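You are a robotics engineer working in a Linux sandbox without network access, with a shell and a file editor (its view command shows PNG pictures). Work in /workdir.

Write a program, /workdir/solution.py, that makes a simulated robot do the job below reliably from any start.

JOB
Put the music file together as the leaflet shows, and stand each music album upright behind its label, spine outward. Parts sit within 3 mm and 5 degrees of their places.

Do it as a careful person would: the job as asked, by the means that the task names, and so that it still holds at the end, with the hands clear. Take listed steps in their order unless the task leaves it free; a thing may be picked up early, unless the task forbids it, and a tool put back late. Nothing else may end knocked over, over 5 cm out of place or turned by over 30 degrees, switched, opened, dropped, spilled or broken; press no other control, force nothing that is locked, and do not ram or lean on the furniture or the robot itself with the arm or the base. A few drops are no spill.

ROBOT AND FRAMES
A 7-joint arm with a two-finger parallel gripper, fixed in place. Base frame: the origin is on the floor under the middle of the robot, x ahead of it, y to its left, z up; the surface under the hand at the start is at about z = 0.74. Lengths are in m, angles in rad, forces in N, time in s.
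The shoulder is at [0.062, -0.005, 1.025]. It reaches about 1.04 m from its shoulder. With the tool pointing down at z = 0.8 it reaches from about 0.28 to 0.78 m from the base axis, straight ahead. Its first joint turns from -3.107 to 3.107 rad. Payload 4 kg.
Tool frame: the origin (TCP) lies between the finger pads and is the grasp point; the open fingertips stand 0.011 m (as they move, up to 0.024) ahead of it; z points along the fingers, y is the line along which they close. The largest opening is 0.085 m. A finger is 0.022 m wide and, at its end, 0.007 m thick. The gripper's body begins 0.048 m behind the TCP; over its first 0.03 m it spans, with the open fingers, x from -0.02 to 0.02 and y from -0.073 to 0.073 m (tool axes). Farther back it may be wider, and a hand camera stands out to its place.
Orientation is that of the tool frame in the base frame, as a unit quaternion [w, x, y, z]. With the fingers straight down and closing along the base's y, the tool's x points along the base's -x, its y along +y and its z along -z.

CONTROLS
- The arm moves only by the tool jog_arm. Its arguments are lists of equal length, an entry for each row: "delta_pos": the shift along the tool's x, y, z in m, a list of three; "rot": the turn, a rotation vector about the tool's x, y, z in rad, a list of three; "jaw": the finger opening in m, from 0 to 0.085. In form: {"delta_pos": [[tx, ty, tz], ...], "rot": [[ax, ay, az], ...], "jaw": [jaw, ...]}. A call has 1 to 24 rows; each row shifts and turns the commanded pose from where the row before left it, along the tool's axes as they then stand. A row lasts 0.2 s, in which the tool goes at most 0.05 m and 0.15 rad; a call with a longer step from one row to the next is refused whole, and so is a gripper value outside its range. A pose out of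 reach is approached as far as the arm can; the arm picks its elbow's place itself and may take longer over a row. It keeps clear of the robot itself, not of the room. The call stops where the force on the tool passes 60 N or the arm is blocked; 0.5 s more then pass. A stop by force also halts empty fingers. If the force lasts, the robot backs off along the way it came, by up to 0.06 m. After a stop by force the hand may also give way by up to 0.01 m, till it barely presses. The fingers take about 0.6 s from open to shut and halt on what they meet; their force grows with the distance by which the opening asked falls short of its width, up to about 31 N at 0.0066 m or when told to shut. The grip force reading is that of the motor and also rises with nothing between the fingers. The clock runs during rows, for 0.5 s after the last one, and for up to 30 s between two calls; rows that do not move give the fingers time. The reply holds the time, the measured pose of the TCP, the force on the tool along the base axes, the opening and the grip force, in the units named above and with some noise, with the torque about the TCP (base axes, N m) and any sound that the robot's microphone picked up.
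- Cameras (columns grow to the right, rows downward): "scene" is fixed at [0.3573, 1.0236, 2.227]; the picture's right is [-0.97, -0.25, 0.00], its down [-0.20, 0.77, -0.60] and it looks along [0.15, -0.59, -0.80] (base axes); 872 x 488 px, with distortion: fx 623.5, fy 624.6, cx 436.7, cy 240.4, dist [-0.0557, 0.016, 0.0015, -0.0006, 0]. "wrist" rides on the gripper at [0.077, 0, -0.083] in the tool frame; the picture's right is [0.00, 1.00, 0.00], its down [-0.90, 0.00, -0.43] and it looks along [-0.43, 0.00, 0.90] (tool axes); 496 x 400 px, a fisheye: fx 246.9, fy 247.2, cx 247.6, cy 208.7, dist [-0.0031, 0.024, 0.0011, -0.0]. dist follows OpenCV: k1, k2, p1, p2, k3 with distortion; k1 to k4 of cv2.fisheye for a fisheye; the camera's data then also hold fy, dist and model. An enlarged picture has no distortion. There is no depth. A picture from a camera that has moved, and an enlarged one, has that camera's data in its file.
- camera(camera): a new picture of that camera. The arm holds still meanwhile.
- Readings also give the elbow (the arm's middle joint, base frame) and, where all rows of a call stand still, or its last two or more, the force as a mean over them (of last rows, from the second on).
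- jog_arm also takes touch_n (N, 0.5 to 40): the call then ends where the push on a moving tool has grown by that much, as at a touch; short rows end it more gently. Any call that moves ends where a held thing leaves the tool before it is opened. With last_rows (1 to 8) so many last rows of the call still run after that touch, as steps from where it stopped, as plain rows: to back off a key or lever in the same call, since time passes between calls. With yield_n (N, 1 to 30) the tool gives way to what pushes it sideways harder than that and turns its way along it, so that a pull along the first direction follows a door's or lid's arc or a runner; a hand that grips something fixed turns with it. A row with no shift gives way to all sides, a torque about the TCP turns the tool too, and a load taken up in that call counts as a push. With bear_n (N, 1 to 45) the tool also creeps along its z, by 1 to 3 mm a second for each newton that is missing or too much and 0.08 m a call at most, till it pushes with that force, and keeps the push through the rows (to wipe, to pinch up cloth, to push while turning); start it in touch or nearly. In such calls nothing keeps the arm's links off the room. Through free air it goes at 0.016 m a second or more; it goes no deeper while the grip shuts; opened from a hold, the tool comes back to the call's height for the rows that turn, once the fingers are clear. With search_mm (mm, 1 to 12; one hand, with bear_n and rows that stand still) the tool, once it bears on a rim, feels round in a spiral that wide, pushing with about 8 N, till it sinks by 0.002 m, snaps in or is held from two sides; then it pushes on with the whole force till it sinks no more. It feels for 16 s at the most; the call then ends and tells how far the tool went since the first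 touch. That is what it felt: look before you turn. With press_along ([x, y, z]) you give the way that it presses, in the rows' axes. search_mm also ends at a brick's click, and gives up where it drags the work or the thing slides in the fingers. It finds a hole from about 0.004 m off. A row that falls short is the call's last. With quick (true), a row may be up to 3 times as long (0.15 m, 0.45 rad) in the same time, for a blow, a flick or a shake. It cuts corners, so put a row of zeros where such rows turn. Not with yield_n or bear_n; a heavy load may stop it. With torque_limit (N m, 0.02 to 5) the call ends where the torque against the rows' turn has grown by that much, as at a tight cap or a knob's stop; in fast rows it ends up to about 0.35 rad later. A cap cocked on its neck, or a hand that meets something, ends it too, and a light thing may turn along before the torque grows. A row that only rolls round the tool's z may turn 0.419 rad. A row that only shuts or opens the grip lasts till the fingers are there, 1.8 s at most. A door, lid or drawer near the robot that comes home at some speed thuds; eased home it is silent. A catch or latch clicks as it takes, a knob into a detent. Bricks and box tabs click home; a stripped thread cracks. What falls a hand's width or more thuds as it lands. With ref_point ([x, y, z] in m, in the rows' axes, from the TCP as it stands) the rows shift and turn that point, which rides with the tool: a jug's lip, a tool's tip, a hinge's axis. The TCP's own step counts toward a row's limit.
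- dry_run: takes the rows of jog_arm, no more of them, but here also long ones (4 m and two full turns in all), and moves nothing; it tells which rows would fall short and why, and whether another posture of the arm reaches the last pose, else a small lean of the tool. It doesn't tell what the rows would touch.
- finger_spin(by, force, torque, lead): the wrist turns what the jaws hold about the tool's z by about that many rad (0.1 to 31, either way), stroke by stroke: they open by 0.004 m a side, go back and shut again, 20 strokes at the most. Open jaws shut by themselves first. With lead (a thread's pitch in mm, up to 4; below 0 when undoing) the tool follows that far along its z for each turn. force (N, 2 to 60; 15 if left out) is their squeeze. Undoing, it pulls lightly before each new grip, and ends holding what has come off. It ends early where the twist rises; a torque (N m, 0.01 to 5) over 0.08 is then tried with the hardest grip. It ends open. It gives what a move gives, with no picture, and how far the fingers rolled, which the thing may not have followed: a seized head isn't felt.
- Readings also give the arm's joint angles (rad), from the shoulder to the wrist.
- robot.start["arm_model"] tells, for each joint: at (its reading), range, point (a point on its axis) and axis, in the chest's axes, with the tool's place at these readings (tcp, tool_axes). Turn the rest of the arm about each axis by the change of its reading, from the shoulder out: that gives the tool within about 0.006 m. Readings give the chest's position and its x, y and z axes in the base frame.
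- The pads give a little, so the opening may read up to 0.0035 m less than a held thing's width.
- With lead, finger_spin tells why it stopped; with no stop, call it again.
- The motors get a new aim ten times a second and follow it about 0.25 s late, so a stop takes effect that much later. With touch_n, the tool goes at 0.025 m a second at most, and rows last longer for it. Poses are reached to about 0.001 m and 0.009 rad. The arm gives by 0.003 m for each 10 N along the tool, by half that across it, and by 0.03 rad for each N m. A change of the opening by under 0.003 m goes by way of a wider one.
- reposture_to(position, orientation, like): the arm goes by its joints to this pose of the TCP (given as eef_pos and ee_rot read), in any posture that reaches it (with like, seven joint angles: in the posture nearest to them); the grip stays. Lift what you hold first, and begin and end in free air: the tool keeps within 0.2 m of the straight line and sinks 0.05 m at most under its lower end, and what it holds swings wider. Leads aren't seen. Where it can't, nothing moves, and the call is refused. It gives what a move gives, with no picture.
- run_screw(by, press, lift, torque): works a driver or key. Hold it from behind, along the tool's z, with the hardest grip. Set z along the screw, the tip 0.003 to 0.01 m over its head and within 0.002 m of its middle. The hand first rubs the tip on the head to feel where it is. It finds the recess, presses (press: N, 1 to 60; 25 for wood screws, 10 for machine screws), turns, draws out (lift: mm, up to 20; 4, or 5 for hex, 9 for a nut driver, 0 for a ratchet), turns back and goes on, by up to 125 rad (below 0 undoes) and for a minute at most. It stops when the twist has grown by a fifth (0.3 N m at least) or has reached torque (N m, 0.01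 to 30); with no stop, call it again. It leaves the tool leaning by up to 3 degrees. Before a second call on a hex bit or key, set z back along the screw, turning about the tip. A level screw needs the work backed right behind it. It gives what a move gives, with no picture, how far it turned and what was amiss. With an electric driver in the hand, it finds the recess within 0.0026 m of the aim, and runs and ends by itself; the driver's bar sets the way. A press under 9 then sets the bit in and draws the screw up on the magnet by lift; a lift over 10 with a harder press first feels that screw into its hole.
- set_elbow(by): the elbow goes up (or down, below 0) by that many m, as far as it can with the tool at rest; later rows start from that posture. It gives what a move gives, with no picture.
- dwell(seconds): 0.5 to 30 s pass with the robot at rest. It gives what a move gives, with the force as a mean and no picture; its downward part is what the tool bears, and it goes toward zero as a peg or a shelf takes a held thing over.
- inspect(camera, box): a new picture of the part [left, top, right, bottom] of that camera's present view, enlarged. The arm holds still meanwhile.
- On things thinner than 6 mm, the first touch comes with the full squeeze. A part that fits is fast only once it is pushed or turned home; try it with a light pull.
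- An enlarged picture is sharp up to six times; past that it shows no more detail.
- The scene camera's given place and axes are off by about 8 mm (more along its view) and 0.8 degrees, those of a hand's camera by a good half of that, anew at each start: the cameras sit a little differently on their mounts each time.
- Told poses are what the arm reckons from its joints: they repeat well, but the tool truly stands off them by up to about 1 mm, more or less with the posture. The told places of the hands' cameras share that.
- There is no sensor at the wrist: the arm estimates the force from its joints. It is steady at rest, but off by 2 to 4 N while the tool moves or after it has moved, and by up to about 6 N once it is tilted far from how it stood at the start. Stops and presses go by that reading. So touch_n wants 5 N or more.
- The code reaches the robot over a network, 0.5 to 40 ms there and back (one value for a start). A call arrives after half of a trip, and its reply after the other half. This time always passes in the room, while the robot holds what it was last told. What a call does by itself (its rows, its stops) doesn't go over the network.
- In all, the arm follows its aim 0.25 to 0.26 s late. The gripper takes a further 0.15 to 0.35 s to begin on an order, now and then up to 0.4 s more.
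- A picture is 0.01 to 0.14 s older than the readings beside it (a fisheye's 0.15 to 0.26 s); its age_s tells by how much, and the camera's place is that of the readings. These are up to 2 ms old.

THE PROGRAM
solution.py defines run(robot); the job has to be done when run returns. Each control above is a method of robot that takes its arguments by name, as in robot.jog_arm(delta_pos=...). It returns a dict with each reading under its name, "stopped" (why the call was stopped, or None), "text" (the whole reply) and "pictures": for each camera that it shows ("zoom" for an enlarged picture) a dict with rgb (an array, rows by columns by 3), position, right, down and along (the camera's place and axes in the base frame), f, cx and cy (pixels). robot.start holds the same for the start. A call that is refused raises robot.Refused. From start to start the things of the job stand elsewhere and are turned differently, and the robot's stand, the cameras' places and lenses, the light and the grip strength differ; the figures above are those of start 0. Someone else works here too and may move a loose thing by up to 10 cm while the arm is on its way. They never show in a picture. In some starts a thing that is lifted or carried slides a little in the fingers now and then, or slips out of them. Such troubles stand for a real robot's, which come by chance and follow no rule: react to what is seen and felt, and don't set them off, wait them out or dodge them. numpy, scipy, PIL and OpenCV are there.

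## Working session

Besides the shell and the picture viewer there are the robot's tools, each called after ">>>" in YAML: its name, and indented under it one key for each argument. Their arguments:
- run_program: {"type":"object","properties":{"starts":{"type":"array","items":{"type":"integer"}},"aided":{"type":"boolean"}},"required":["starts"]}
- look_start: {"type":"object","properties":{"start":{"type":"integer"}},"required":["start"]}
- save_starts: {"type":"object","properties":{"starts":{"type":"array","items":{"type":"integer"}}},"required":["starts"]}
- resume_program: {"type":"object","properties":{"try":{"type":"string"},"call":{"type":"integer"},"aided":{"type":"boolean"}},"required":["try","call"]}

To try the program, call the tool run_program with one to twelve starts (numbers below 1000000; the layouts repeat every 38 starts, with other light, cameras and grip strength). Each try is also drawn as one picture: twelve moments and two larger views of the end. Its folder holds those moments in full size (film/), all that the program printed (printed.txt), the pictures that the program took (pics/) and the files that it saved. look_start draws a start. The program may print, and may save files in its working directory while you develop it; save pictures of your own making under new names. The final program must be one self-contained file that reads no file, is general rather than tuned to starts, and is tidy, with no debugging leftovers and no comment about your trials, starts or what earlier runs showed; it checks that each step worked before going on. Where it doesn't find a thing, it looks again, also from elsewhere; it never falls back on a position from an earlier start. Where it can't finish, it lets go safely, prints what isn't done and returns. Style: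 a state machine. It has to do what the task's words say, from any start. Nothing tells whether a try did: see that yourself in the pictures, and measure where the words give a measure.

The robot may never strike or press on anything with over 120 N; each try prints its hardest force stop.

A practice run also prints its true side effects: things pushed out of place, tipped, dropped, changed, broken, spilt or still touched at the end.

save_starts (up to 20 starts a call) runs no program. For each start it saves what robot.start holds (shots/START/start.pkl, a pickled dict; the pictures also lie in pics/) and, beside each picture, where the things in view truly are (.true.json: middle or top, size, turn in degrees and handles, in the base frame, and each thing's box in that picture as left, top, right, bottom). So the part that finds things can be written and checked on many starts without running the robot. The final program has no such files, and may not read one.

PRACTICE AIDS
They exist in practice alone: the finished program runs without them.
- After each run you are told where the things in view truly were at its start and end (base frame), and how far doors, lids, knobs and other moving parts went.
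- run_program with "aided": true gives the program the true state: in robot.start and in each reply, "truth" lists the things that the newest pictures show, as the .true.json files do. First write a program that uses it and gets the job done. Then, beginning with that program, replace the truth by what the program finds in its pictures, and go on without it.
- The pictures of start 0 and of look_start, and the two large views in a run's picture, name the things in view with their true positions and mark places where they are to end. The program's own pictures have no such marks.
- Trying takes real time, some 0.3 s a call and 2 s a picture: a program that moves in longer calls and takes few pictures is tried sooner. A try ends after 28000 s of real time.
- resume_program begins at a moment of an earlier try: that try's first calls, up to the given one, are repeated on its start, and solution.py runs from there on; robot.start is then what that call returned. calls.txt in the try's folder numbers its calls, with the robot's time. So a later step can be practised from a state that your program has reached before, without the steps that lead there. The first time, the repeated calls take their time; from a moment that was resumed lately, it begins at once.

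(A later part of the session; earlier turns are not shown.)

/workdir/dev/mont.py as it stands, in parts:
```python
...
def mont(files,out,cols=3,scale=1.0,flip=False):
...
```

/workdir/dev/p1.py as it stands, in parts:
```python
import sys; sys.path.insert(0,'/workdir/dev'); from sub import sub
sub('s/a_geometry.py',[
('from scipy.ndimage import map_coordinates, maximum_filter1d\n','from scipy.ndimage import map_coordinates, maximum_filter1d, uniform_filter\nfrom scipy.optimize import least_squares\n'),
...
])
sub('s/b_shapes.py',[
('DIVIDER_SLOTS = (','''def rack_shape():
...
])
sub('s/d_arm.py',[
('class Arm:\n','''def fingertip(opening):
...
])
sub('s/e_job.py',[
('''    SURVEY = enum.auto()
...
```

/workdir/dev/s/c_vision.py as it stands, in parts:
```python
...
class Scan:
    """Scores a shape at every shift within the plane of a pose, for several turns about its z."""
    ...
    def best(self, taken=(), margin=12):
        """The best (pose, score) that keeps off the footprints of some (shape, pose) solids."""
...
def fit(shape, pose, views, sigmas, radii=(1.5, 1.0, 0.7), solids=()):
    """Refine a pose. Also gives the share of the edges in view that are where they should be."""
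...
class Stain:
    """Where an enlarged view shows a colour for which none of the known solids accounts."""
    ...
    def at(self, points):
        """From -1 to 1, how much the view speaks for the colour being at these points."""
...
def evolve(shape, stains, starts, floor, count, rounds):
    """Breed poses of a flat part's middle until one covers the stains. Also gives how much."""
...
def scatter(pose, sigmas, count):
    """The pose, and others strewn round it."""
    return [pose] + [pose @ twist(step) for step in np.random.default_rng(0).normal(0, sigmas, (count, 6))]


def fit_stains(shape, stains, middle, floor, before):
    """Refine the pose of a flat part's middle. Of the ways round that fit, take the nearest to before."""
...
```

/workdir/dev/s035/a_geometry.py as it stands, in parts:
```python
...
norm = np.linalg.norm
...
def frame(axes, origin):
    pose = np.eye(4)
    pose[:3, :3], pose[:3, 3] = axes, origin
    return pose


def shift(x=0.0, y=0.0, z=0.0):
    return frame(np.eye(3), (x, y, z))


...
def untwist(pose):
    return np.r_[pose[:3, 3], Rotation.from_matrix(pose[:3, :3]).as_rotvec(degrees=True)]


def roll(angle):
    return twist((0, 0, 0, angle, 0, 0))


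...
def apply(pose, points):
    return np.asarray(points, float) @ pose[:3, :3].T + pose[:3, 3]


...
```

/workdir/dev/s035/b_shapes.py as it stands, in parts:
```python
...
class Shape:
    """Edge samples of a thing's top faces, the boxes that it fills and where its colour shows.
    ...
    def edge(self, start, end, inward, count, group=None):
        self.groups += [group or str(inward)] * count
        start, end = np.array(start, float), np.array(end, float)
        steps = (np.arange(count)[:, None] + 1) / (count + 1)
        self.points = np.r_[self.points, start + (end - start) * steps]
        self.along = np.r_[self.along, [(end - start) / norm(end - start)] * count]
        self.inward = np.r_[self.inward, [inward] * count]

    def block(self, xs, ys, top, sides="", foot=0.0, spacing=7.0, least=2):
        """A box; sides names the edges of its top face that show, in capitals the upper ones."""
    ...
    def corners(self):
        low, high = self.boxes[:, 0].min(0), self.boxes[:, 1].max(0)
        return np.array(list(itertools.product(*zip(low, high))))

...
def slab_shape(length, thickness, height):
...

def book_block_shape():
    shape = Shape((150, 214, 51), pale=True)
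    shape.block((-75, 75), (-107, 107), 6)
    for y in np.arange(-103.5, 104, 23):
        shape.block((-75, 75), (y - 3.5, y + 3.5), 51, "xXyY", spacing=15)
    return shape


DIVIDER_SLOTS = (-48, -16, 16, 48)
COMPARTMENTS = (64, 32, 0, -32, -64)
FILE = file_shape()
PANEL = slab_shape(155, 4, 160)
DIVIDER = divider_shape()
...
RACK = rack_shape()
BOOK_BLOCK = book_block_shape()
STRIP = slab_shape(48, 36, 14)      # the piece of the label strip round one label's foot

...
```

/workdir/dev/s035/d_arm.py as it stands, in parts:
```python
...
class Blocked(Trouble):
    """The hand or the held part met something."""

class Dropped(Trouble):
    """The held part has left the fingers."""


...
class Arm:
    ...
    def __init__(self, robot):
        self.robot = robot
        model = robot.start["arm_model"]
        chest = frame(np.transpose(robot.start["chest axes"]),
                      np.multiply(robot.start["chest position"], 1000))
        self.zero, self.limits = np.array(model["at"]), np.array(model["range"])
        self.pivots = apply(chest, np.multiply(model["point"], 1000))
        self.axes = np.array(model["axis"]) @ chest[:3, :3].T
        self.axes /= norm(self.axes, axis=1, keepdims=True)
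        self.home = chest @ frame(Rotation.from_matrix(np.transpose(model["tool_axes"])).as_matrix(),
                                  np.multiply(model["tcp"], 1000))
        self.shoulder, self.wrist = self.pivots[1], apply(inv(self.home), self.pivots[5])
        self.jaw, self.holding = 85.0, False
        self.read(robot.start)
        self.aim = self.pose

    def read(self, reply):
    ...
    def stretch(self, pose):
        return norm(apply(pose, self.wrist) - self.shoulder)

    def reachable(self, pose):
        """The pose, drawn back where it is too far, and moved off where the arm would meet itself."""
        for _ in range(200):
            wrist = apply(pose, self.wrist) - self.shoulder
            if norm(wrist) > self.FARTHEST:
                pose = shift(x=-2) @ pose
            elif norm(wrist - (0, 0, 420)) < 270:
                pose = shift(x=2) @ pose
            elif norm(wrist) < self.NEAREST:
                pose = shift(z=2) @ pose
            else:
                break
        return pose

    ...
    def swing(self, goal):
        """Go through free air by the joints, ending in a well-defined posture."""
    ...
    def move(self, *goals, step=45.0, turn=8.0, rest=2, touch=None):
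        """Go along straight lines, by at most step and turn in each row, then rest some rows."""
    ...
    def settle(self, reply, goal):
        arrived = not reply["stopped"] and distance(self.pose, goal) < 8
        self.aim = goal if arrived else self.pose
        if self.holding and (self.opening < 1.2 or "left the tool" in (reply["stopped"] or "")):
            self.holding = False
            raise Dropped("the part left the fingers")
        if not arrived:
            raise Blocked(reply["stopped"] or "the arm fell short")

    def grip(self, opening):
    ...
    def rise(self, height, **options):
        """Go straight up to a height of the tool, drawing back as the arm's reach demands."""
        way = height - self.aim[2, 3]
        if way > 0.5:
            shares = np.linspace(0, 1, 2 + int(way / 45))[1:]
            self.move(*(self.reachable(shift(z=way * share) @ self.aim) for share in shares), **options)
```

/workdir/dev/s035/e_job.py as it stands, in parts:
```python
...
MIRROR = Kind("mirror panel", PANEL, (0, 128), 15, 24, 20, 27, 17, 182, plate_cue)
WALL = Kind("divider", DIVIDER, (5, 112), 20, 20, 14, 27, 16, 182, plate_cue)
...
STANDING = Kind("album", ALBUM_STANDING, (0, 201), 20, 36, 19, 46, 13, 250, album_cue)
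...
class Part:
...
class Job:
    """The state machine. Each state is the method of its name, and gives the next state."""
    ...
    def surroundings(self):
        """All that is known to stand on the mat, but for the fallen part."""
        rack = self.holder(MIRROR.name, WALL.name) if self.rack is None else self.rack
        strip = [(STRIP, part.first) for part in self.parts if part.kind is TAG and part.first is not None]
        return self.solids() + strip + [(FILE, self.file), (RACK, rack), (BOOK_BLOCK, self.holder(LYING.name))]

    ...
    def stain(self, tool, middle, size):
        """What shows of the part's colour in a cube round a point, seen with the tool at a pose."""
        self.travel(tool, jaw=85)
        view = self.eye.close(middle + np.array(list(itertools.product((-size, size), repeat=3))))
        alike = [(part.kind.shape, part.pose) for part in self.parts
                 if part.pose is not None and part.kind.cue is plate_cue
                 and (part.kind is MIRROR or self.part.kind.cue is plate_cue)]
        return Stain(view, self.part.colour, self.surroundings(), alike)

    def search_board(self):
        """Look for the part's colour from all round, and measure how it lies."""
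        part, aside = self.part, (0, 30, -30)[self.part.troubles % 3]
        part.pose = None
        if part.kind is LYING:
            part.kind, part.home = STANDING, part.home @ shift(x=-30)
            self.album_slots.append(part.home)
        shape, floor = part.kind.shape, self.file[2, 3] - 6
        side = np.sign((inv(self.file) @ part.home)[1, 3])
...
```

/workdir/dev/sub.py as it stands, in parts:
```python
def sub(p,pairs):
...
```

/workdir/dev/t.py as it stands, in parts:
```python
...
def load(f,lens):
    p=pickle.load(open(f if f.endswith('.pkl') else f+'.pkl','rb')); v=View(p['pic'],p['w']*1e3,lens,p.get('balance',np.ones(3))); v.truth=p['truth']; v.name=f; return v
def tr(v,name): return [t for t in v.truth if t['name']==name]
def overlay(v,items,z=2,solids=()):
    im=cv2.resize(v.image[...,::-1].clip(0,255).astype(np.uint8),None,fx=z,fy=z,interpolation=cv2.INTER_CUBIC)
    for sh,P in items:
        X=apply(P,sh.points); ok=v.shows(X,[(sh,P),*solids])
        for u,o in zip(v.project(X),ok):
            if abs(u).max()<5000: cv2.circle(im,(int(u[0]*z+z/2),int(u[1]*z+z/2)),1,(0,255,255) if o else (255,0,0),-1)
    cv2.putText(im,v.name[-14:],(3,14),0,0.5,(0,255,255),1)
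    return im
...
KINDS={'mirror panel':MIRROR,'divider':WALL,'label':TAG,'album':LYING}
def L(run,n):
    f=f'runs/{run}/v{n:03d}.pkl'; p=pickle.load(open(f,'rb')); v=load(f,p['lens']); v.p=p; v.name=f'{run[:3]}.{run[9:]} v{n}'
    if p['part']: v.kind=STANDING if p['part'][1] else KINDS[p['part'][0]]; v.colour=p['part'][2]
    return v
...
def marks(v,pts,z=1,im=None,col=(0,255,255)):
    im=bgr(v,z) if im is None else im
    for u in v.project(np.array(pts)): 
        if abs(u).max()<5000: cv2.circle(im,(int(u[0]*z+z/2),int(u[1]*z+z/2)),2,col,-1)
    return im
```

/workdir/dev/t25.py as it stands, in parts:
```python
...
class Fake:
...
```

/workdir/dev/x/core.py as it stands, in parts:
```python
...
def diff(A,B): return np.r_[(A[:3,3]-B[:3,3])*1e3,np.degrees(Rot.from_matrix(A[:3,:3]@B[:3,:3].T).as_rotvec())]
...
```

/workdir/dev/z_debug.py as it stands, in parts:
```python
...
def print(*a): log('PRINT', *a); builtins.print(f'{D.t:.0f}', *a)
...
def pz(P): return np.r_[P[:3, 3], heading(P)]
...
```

View /workdir/pics/a.png

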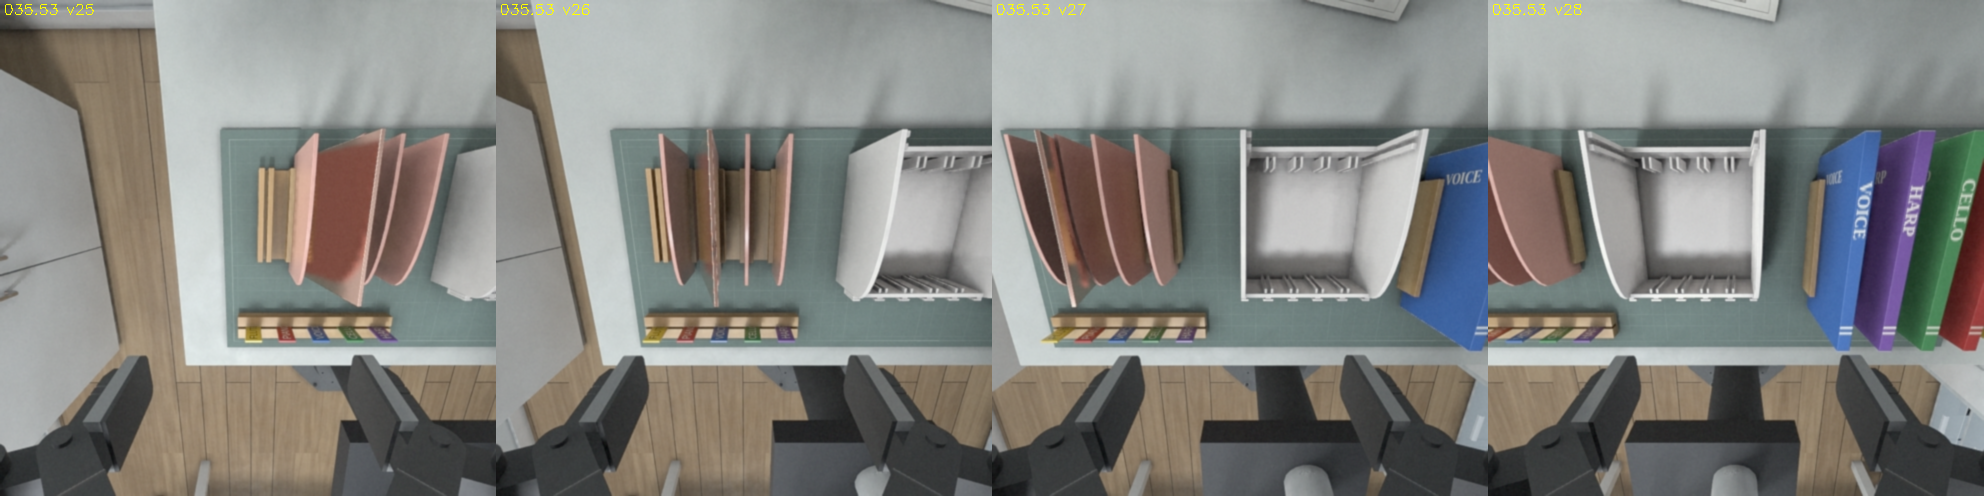

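```bash
cd /workdir/dev; python3 - <<'E'
from sub import sub
sub('s/b_shapes.py',[]) if 0 else None
import os
f='s/b_shapes.py' if 'def book_block_shape' in open('s/b_shapes.py').read() else 's/a_geometry.py'
sub(f,[
("""DIVIDER_SLOTS = (""","""def off_mat_shape():
    shape = Shape((6000, 6000, 0))
    for xs, ys in (((-3000, -205), (-3000, 3000)), ((160, 3000), (-3000, 3000)),
                   ((-205, 160), (430, 3000)), ((-205, 160), (-3000, -430))):
        shape.block(xs, ys, 0, foot=-5)
    return shape


DIVIDER_SLOTS = ("""),
("STRIP = slab_shape","OFF_MAT = off_mat_shape()           # round the file; wood out there is coloured like the plates\nSTRIP = slab_shape"),
])
sub('s/d_arm.py',[
('''class Dropped(Trouble):''','''class Short(Blocked):
    """The arm does not get to a pose along a straight line."""


class Dropped(Trouble):'''),
('''        self.jaw, self.holding = 85.0, False
''','''        self.upper_arm, self.forearm = norm(np.diff(self.pivots[1::2], axis=0), axis=1)
        self.jaw, self.holding = 85.0, False
'''),
('''    def reachable(self, pose):
        """The pose, drawn back where it is too far, and moved off where the arm would meet itself."""
''','''    def bend(self, pose):
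        """The angle between the forearm and the fingers, with the elbow on top."""
        x, y, z = apply(pose, self.wrist) - self.shoulder
        reach = self.stretch(pose)
        cosine = (self.forearm ** 2 + reach ** 2 - self.upper_arm ** 2) / (2 * self.forearm * reach)
        slope = np.arcsin(z / reach) - np.arccos(np.clip(cosine, -1, 1))
        forearm = np.r_[np.cos(slope) * np.array([x, y]) / np.hypot(x, y), np.sin(slope)]
        return np.degrees(np.arccos(np.clip(forearm @ pose[:3, 2], -1, 1)))

    def reachable(self, pose):
        """The pose, drawn back where it is too far, and moved off where the arm would meet itself."""
'''),
('''            elif norm(wrist) < self.NEAREST:
''','''            elif self.bend(pose) > 110 and wrist[0] > 200:
                pose = shift(x=-2) @ pose
            elif norm(wrist) < self.NEAREST:
'''),
('''        if not arrived:
            raise Blocked(reply["stopped"] or "the arm fell short")
''','''        if not arrived:
            raise Blocked(reply["stopped"]) if reply["stopped"] else Short("the arm fell short")
'''),
('''        if way > 0.5:
            shares = np.linspace(0, 1, 2 + int(way / 45))[1:]
            self.move(*(self.reachable(shift(z=way * share) @ self.aim) for share in shares), **options)
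''','''        if way > 0.5:
            shares = np.linspace(0, 1, 2 + int(way / 45))[1:]
            poses = [self.reachable(shift(z=way * share) @ self.aim) for share in shares]
            try:
                self.move(*poses, **options)
            except Short:
                self.swing(poses[-1])
'''),
])
sub('s/e_job.py',[
('''        alike = [(part.kind.shape, part.pose) for part in self.parts
                 if part.pose is not None and part.kind.cue is plate_cue
                 and (part.kind is MIRROR or self.part.kind.cue is plate_cue)]
        return Stain(view, self.part.colour, self.surroundings(), alike)
''','''        solids, mirror = self.surroundings(), [(PANEL, self.file @ self.parts[0].goal)]
        alike = solids + [(OFF_MAT, self.file)] if self.part.kind.cue is plate_cue else mirror
        return Stain(view, self.part.colour, solids, [solid for solid in alike if solid[0] is not FILE])
'''),
])
E
cat > t28.py <<'E'
exec(open('/workdir/dev/t25.py').read().split("if __name__")[0])
E
cat t25.py | head -40
```

```text
exec(open('/workdir/dev/t.py').read())
class Fake:
    class Refused(Exception): pass
def job_at(run,n,start):
    r=Fake(); r.start=pickle.load(open(f'shots/{start}/start.pkl','rb')); job=Job(r)
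    p=pickle.load(open(f'runs/{run}/v{n:03d}.pkl','rb')); job.file=p['file']
    job.parts=[Part(STANDING if q[1] else KINDS[q[0]],q[2],q[3],q[4],h,q[5]) for q,h in zip(p['parts'],p['homes'])]
    f=next(f['parts'] for f in (pickle.load(open(f'runs/{run}/v{k:03d}.pkl','rb')) for k in range(15,60)) if f['part'])
    for q,g in zip(job.parts,f): q.first=g[4]
    job.part=[q for q,raw in zip(job.parts,p['parts']) if raw[4] is p['part'][3]][0]
    job.album_slots=p['slots']; job.part.pose=None
    return job
def trial(job,name,rel):
    job.fallen=job.file@rel; t=time.time()
    try:
        g,h,o=job.plan_board_grip(); 
        print(f'{name:28s}',o,'tip',apply(inv(job.fallen)@g,(0,0,24)).round(),'askew',round(norm(untwist(inv(job.fallen)@g@h)[3:])),'z',g[:3,2],'x',g[:3,0],'lean',round(leaning(inv(h))),round(time.time()-t,1))
    except Trouble as e: print(f'{name:28s}','NONE',round(time.time()-t,1))
if __name__=='__main__':
  for run,nd,na in (('032_start63',65,None),('032_start66',None,138)):
    if nd:
        job=job_at(run,nd,run[9:])
        trial(job,'70 deg',shift(-29,84,1)@roll(-70))
        trial(job,'on wall 30',shift(-29,83+64,1)@roll(30))
        trial(job,'on wall 44',shift(-29,168,1)@roll(44))
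        trial(job,'on wall 8',shift(-29,103,1)@roll(8))
        trial(job,'flat on rack',shift(-29,190,33)@roll(-90))
        trial(job,'gap 34',shift(-29,191,7)@roll(-34))
        trial(job,'flat on file',shift(-29,-60,143)@roll(-90))
        trial(job,'in file pitched',shift(-10,30,45)@pitch(30))
    if na:
        job=job_at(run,na,run[9:])
        trial(job,'standing',shift(-86,-92,0))
        trial(job,'lean file 20',shift(-50,-140,0)@roll(-20))
        trial(job,'flat on albums',shift(-50,-320,161)@roll(-90))
        trial(job,'flat on albums2',shift(-50,-120,161)@roll(90))
        trial(job,'lean albums 35',shift(-50,-350,30)@roll(-35))
        trial(job,'lying in slot',shift(14,-310,6)@UPEND)
        for q in job.parts:
            if q.kind is LYING: q.pose=None
```

```bash
cd /workdir/dev; python3 - <<'E'
from sub import sub
sub('s/e_job.py',[
(('''        solids, mirror = self.surroundings(), [(PANEL''','''    def search_board'''),
'''        solids = self.surroundings()
        confusing = {MIRROR: (DIVIDER, RACK, BOOK_BLOCK, STRIP, OFF_MAT), WALL: (PANEL, DIVIDER, OFF_MAT),
                     STANDING: (PANEL,)}[self.part.kind]
        alike = [solid for solid in solids + [(OFF_MAT, self.file)] if solid[0] in confusing]
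        return Stain(view, self.part.colour, solids, alike)

'''),
])
E
cat > t28.py <<'E'
exec(open('/workdir/dev/t25.py').read().split("if __name__")[0])
ims=[]
for run,ns,st in (('035_start53',(25,26,27,28),53),('035_start93',(25,26,27,28),53),('018_start41',(27,29,31),41)):
    r=Fake(); r.start=pickle.load(open(f'shots/{st}/start.pkl','rb')); job=Job(r)
    vs=[L(run,n) for n in ns]; p=vs[0].p; job.file=p['file']
    job.parts=[Part(STANDING if q[1] else KINDS[q[0]],q[2],q[3],q[4],q[4],q[5],q[4]) for q in p['parts']]
    job.part=job.parts[0]; job.part.pose=None; job.part.first=job.file@shift(11,338,6)
    it=iter(vs); job.travel=lambda *a,**k:None; job.eye.close=lambda p:next(it)
    stains=[job.stain(None,np.zeros(3),1) for v in vs]
    shape,floor=PANEL,job.file[2,3]-6
    grid = apply(job.file, np.mgrid[-260:200:9, -540:540:9, 0:210:12].reshape(3, -1).T)
    places = grid[np.argsort(-sum(stain.at(grid) for stain in stains))[:1000:5]]
    turns = scatter(job.file, (0, 0, 0, 60, 25, 60), len(places))
    starts = [frame(turn[:3, :3], place) for turn, place in zip(turns, places)]
    P, cover = evolve(shape, stains, starts, floor, 250, 60)
    t=tr(vs[0],'mirror panel'); print(run,P[:3,3],untwist(P)[3:],round(cover,3),t and (np.multiply(t[0]['centre'],1e3),t[0]['yaw'],t[0]['tilt']))
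    P,cover=fit_stains(shape,stains,P,floor,job.file); print('   ',P[:3,3],P[:3,1],round(cover,3))
    for s in stains[:2]:
        ims+=[marks(s.view,apply(P@shift(z=-80),PANEL.corners())),cv2.cvtColor(np.uint8(127+127*s.gain),cv2.COLOR_GRAY2BGR)]
mont(ims,'pics/a.png',4)
E
cd ..; python3 dev/t28.py
```

```text
035_start53 [ 540.44 -278.32  894.55] [-115.54   16.36   21.41] 0.008 (array([583., 319., 831.]), 0.0, 14)
    [ 557.3  -282.75  907.15] [-0.4  -0.63 -0.67] 0.004
035_start93 [ 483.81 -352.88  865.34] [  9.54 -50.15 -33.81] 0.006 (array([494., 256., 832.]), 5.0, 10)
    [ 508.06 -338.7   889.63] [-0.18 -0.9  -0.4 ] 0.004
018_start41 [591.86 552.88 750.93] [-68.69 -65.38  72.44] 0.065 (array([590., 556., 744.]), 0.0, 95)
    [591.17 557.11 745.38] [0.   0.04 1.  ] 0.057
```

View /workdir/pics/a.png

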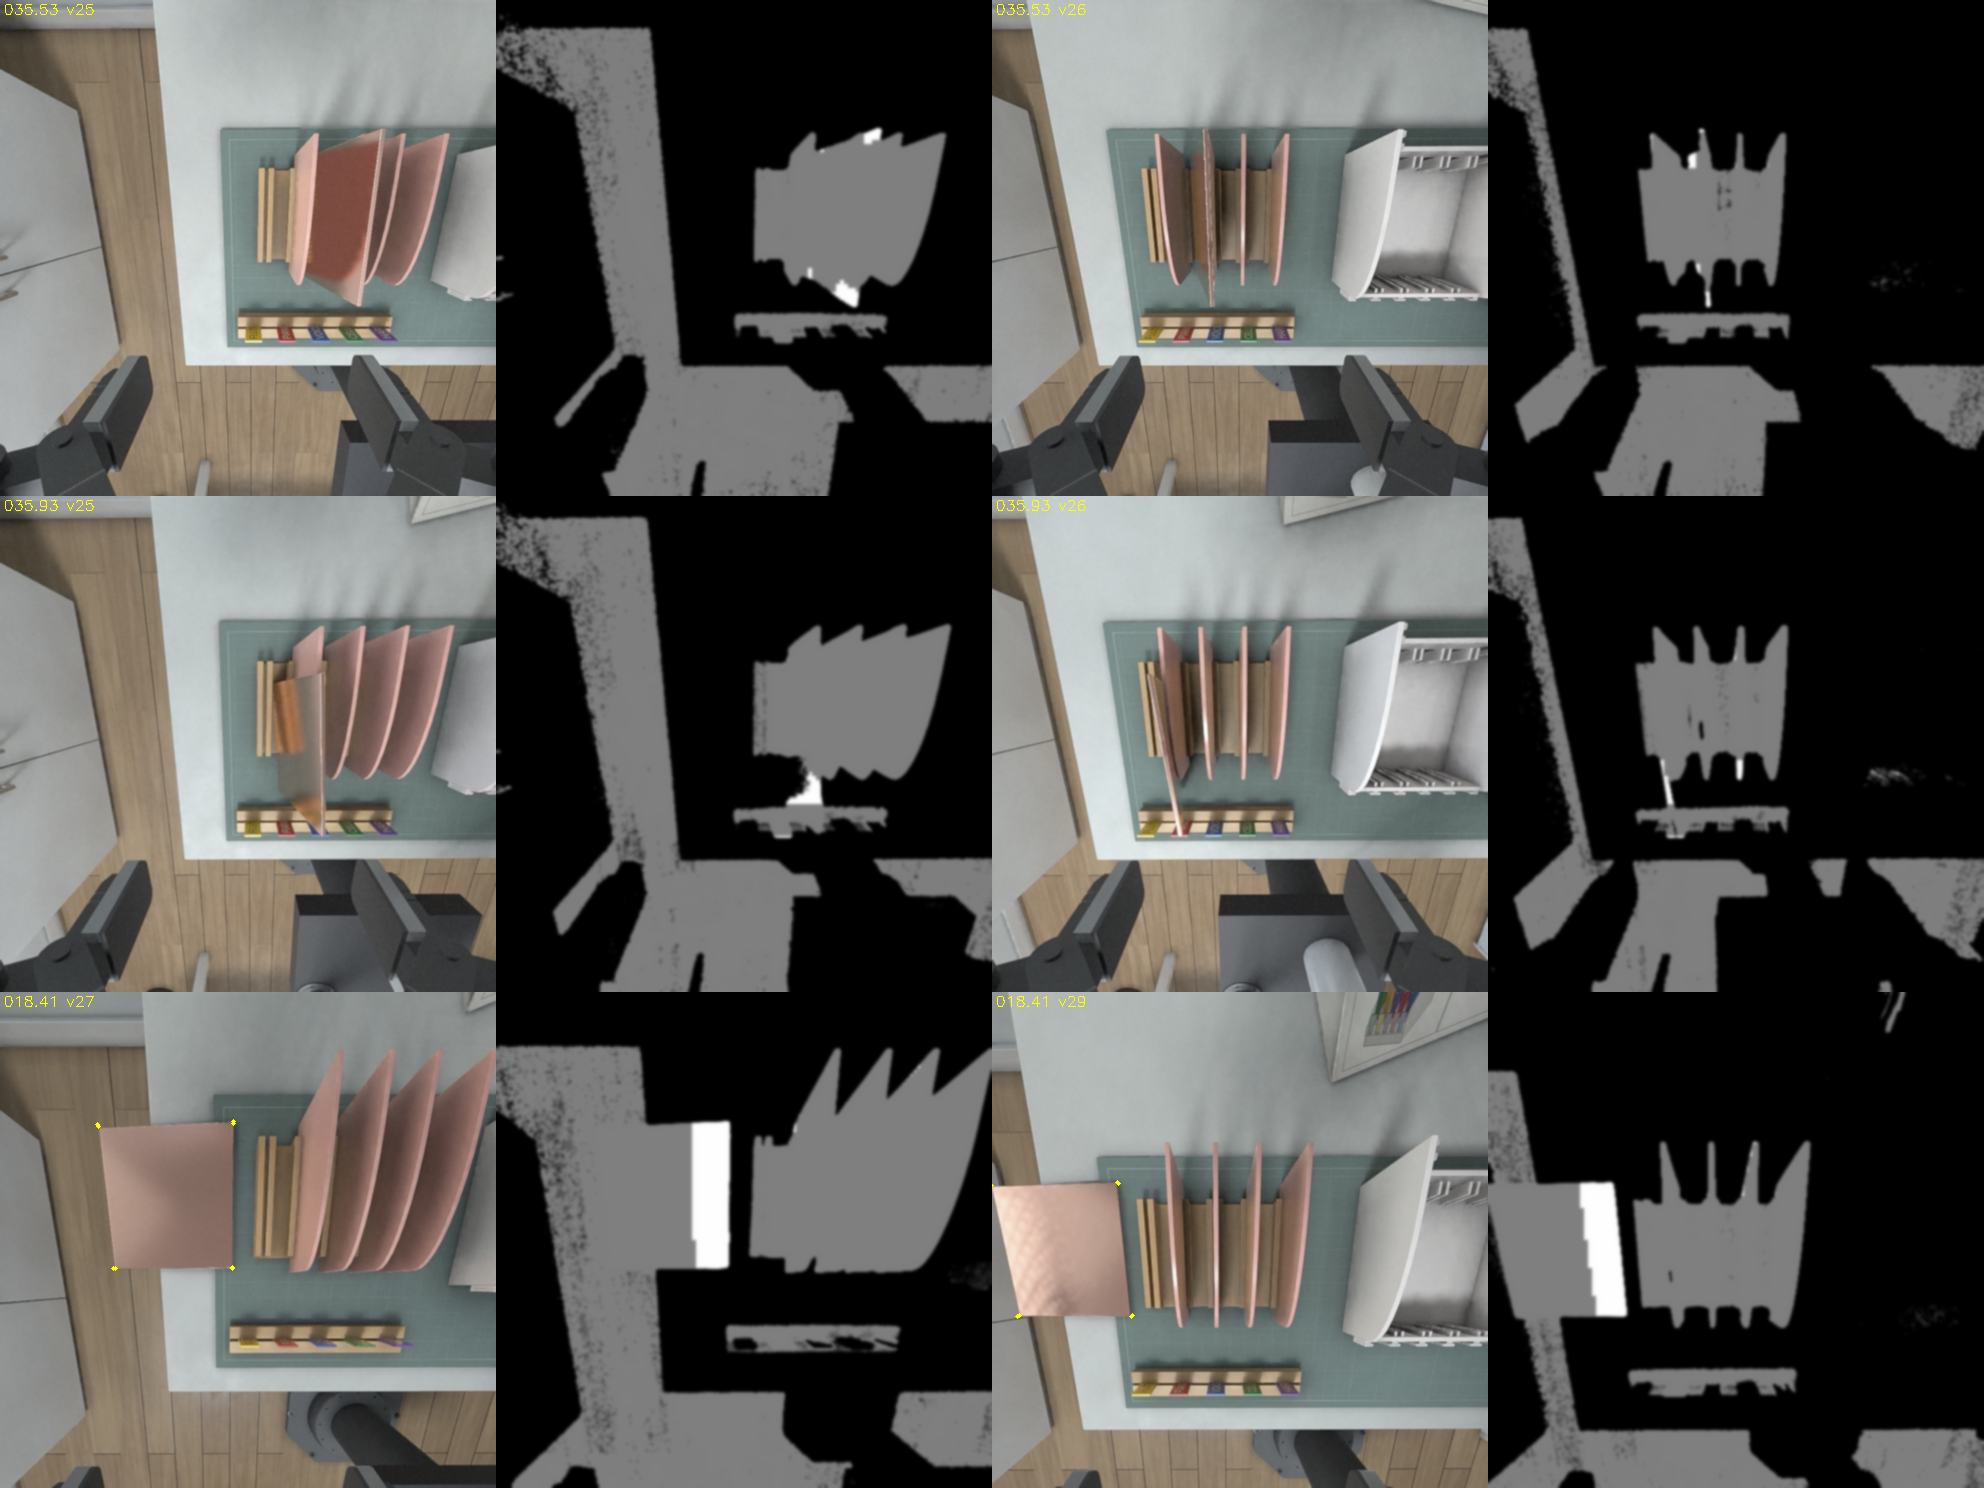

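```bash
cd /workdir; cat > dev/t29.py <<'E'
exec(open('/workdir/dev/t25.py').read().split("if __name__")[0])
ims=[]
for run,ns,st in (('035_start53',(25,26,27),53),('035_start93',(25,26,27),53),('018_start41',(27,29,31),41)):
    vs=[L(run,n) for n in ns]; p=vs[0].p; F=p['file']; t0=time.time()
    solids=[(DIVIDER,q[4]) for q in p['parts'] if q[0]=='divider']
    out=[]
    for dz in range(-12,36,4):
        P,s=Scan(PANEL,F@shift(-30,230,dz),vs,(90,170),np.arange(-12,12.1,1.5),1.0,None,solids).best()
        out.append((s,P)); print(dz,round(s,2),pz(P),end=' | ')
    s,P=max(out,key=lambda o:o[0])
    Q,sup=fit(PANEL,P,vs,(3,3,3,0,3,2),radii=(2,1.5,1),solids=solids)
    t=tr(vs[0],'mirror panel'); print('\n',run,pz(Q),round(sup,2),t and (np.multiply(t[0]['centre'],1e3),t[0]['yaw'],t[0]['tilt']),time.time()-t0)
    ims+=[overlay(v,[(PANEL,Q)],1) for v in vs]
mont(ims,'pics/a.png',3)
E
python3 dev/t29.py
```

```text
-12 0.62 [584.86 131.49 734.22  -0.07] | -8 0.62 [585.86 131.49 738.22  -0.07] | -4 0.51 [585.86 131.49 742.22  -0.07] | 0 0.63 [583.06 301.49 746.22  -0.07] | 4 0.64 [584.06 301.49 750.22  -0.07] | 8 0.5 [584.06 299.49 754.22  -0.07] | 12 0.44 [581.15 376.49 758.22  -0.07] | 16 0.43 [552.15 378.53 762.22  -1.57] | 20 0.46 [549.21 430.53 766.22  -0.07] | 24 0.43 [570.07 311.51 770.22  -0.07] | 28 0.43 [574.02 270.5  774.22  -0.07] | 32 0.44 [575.14 372.5  778.22  -0.07] | 
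 035_start53 [584.28 301.6  748.24  -0.13] 0.8 (array([583., 319., 831.]), 0.0, 14) 3.6886706352233887
-12 0.64 [534.19  31.81 734.91  -0.  ] | -8 0.6 [535.19  31.81 738.91  -0.  ] | -4 0.5 [535.19  32.81 742.91  -0.  ] | 0 0.5 [504.2  244.81 746.91   3.  ] | 4 0.58 [494.2  243.81 750.91   6.  ] | 8 0.5 [495.2  242.81 754.91   7.5 ] | 12 0.47 [503.2  243.81 758.91   7.5 ] | 16 0.46 [503.2  238.81 762.91   9.  ] | 20 0.43 [530.2  228.81 766.91  -7.5 ] | 24 0.43 [501.2  250.81 770.91  -0.  ] | 28 0.47 [524.19 200.81 774.91  -0.  ] | 32 0.48 [523.2  222.81 778.91   6.  ] | 
 035_start93 [538.46  31.94 735.52  -0.02] 0.76 (array([494., 256., 832.]), 5.0, 10) 3.5539684295654297
-12 0.51 [583.6  180.25 734.19  -0.  ] | -8 0.45 [583.6  180.25 738.19  -0.  ] | -4 0.44 [582.6  178.25 742.19   1.5 ] | 0 0.43 [581.6  178.25 746.19   1.5 ] | 4 0.42 [543.61 430.25 750.19  -0.  ] | 8 0.43 [577.6  177.25 754.19   1.5 ] | 12 0.44 [577.6  176.25 758.19   1.5 ] | 16 0.41 [536.61 406.25 762.19   6.  ] | 20 0.42 [536.61 416.25 766.19  -7.5 ] | 24 0.41 [568.61 291.25 770.19  -1.5 ] | 28 0.39 [535.61 417.25 774.19 -10.5 ] | 32 0.39 [597.61 356.25 778.19  -0.  ] | 
 018_start41 [587.62 179.93 733.42   0.75] 0.64 (array([590., 556., 744.]), 0.0, 95) 3.5933828353881836
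```

View /workdir/pics/a.png

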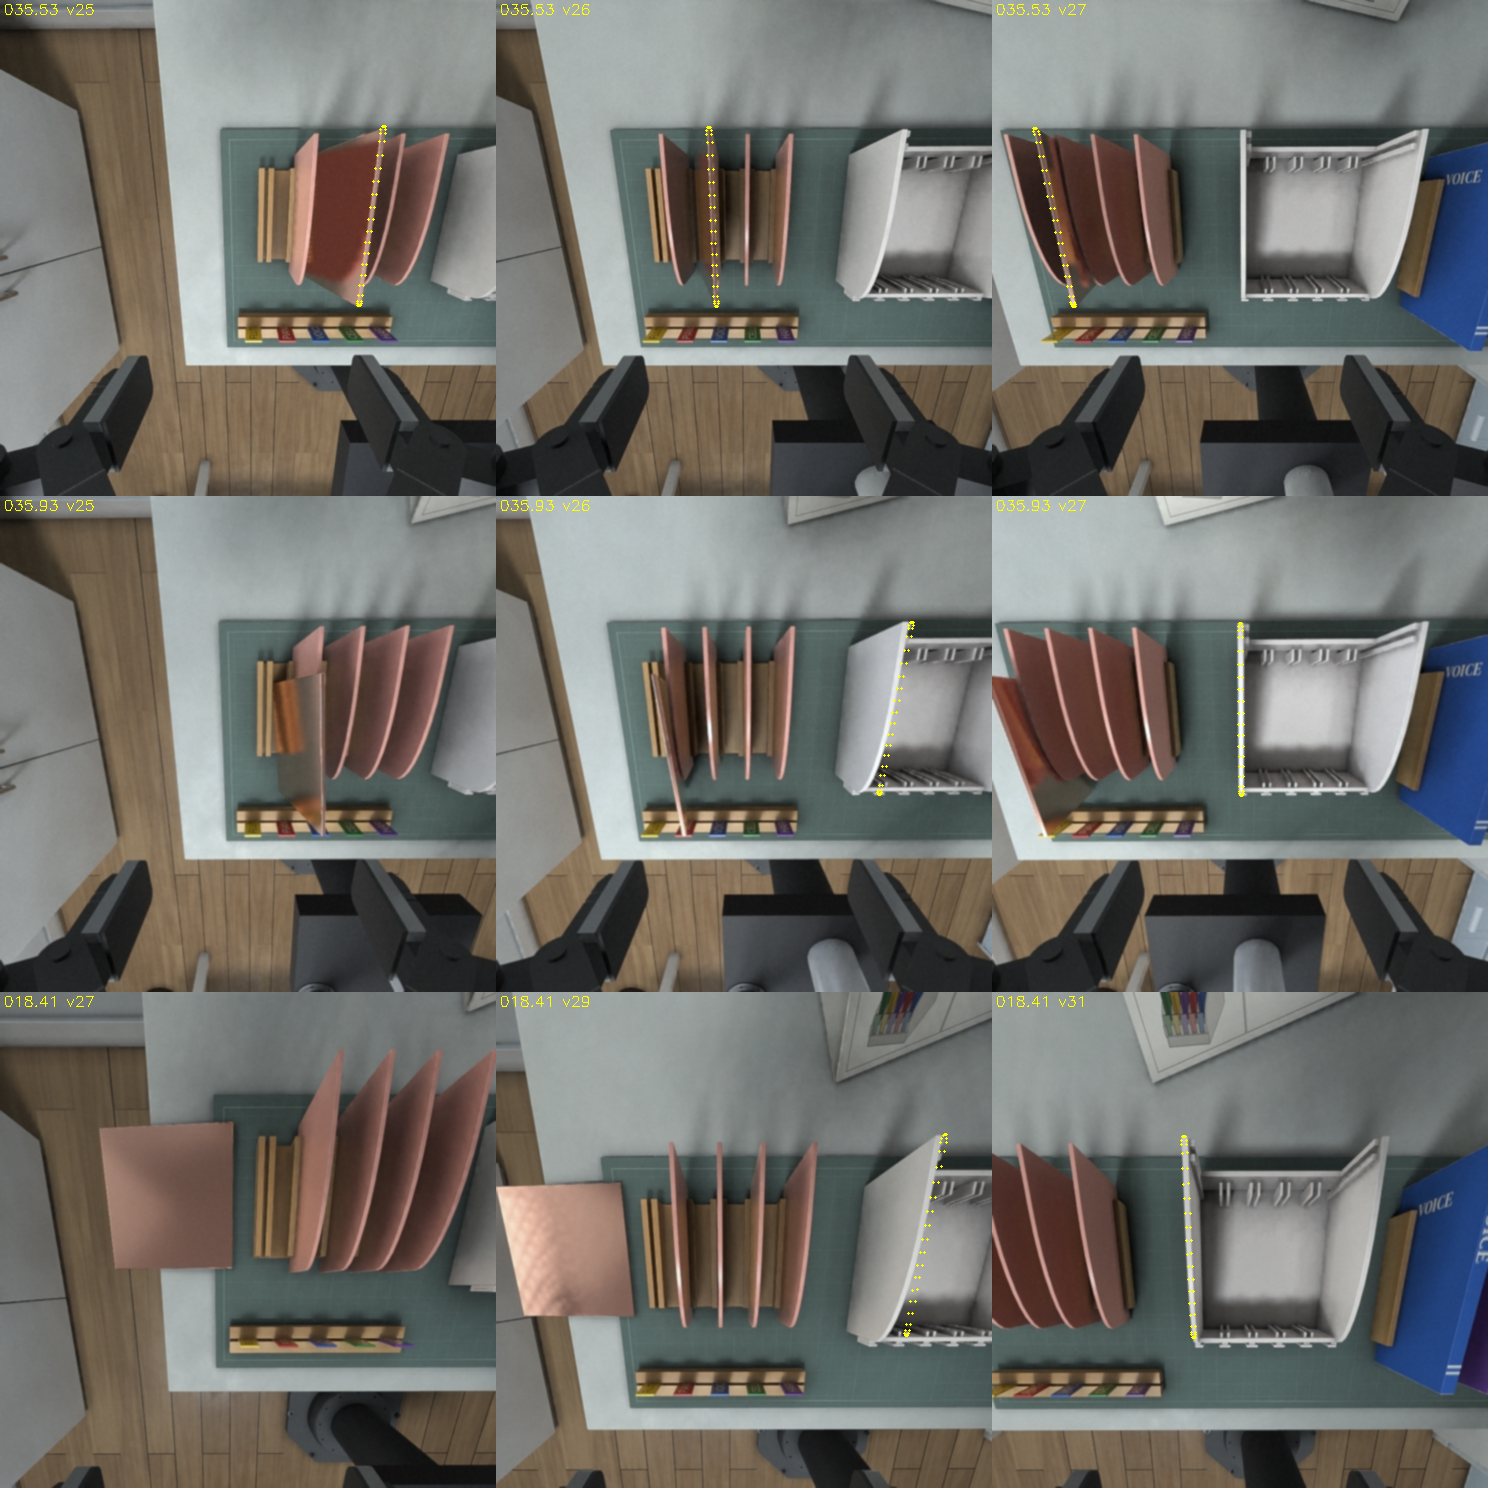

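```bash
cd /workdir; sed -i "s/1.0,None,solids/1.0,'copper',solids/" dev/t29.py; python3 dev/t29.py | sed 's/\[[^]]*\] |/|/g'
```

```text
-12 0.34 | -8 0.38 | -4 0.45 | 0 0.63 | 4 0.58 | 8 0.39 | 12 0.29 | 16 0.27 | 20 0.29 | 24 0.3 | 28 0.31 | 32 0.32 | 
 035_start53 [581.76 301.42 747.44  -0.33] 0.94 (array([583., 319., 831.]), 0.0, 14) 4.116290330886841
-12 0.32 | -8 0.39 | -4 0.4 | 0 0.48 | 4 0.44 | 8 0.32 | 12 0.35 | 16 0.31 | 20 0.3 | 24 0.31 | 28 0.35 | 32 0.38 | 
 035_start93 [507.   244.28 748.81   3.85] 0.75 (array([494., 256., 832.]), 5.0, 10) 4.18866753578186
-12 0.24 | -8 0.24 | -4 0.23 | 0 0.25 | 4 0.28 | 8 0.29 | 12 0.26 | 16 0.27 | 20 0.27 | 24 0.3 | 28 0.27 | 32 0.27 | 
 018_start41 [568.82 290.61 768.77  -1.35] 0.5 (array([590., 556., 744.]), 0.0, 95) 4.037336587905884
```

```bash
cd /workdir; cat > dev/t30.py <<'E'
exec(open('/workdir/dev/t25.py').read().split("if __name__")[0])
def framed_panel():
    shape = slab_shape(155, 4, 160)
    for x, y in itertools.product((-77.5, 77.5), (-2, 2)):
        shape.edge((x, y, 0), (x, y, 160), (-np.sign(x), 0, 0), 16)
    return shape
FP=framed_panel(); ims=[]
for run,ns,st in (('035_start53',(25,26,27),53),('035_start93',(25,26,27),53)):
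    vs=[L(run,n) for n in ns]; p=vs[0].p; F=p['file']; t0=time.time()
    solids=[(DIVIDER,q[4]) for q in p['parts'] if q[0]=='divider']+[(RACK,F@shift(11,259))]
    P,s=max((Scan(PANEL,F@shift(-30,230,dz),vs,(90,170),np.arange(-12,12.1,1.5),1.0,'copper',solids).best() for dz in range(-12,36,4)),key=lambda o:o[1])
    P,sup=fit(PANEL,P,vs,(3,3,3,0,3,2),radii=(2,1.5,1),solids=solids)
    out=[]
    for r in range(-28,29,4):
      row=[]
      for dx in (-16,-12,-8,-4,0,4,8):
        out.append(fit(FP,P@shift(dx,z=160)@roll(r)@shift(z=-160),vs,(3,3,3,2,2,1),radii=(2,1.2),solids=solids)); row.append(round(out[-1][1],2))
      print(r,*row)
    Q,sup=max(out,key=lambda o:o[1])
    t=tr(vs[0],'mirror panel'); print(run,apply(Q,(0,0,80)),untwist(Q)[3:],round(sup,2),t and (np.multiply(t[0]['centre'],1e3),t[0]['yaw'],t[0]['tilt']),time.time()-t0)
    ims+=[overlay(v,[(FP,Q)],1,solids) for v in vs]
mont(ims,'pics/a.png',3)
E
python3 dev/t30.py
```

```text
-28 0.45 0.47 0.39 0.48 0.55 0.5 0.48
-24 0.57 0.58 0.52 0.6 0.6 0.56 0.48
-20 0.52 0.59 0.57 0.61 0.64 0.56 0.5
-16 0.46 0.51 0.51 0.52 0.61 0.52 0.43
-12 0.48 0.58 0.57 0.58 0.64 0.57 0.49
-8 0.55 0.58 0.55 0.58 0.66 0.59 0.5
-4 0.52 0.64 0.58 0.62 0.69 0.6 0.57
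0 0.54 0.62 0.63 0.61 0.69 0.78 0.56
4 0.61 0.67 0.65 0.68 0.73 0.76 0.61
8 0.6 0.64 0.68 0.67 0.8 0.77 0.7
12 0.54 0.63 0.67 0.7 0.9 0.73 0.59
16 0.58 0.63 0.6 0.68 0.88 0.64 0.62
20 0.63 0.63 0.64 0.64 0.7 0.65 0.56
24 0.58 0.64 0.61 0.65 0.68 0.6 0.56
28 0.57 0.57 0.53 0.59 0.67 0.55 0.52
035_start53 [583.39 320.04 830.02] [13.44 -0.04 -0.39] 0.9 (array([583., 319., 831.]), 0.0, 14) 7.098331451416016
-28 0.54 0.56 0.52 0.52 0.53 0.53 0.56
-24 0.55 0.52 0.5 0.53 0.53 0.49 0.53
-20 0.52 0.56 0.62 0.54 0.57 0.51 0.58
-16 0.64 0.68 0.55 0.61 0.67 0.57 0.64
-12 0.57 0.62 0.62 0.58 0.69 0.64 0.7
-8 0.58 0.64 0.65 0.58 0.6 0.62 0.63
-4 0.56 0.6 0.64 0.55 0.58 0.59 0.61
0 0.58 0.66 0.68 0.55 0.59 0.62 0.61
4 0.56 0.7 0.73 0.62 0.64 0.61 0.62
8 0.6 0.88 0.89 0.67 0.61 0.62 0.62
12 0.64 0.86 0.68 0.68 0.68 0.74 0.71
16 0.63 0.8 0.76 0.72 0.66 0.67 0.66
20 0.56 0.69 0.64 0.54 0.61 0.58 0.6
24 0.57 0.61 0.57 0.55 0.6 0.51 0.56
28 0.51 0.58 0.54 0.59 0.55 0.52 0.54
035_start93 [493.72 256.94 831.15] [10.28  0.2   4.63] 0.89 (array([494., 256., 832.]), 5.0, 10) 6.894912242889404
```

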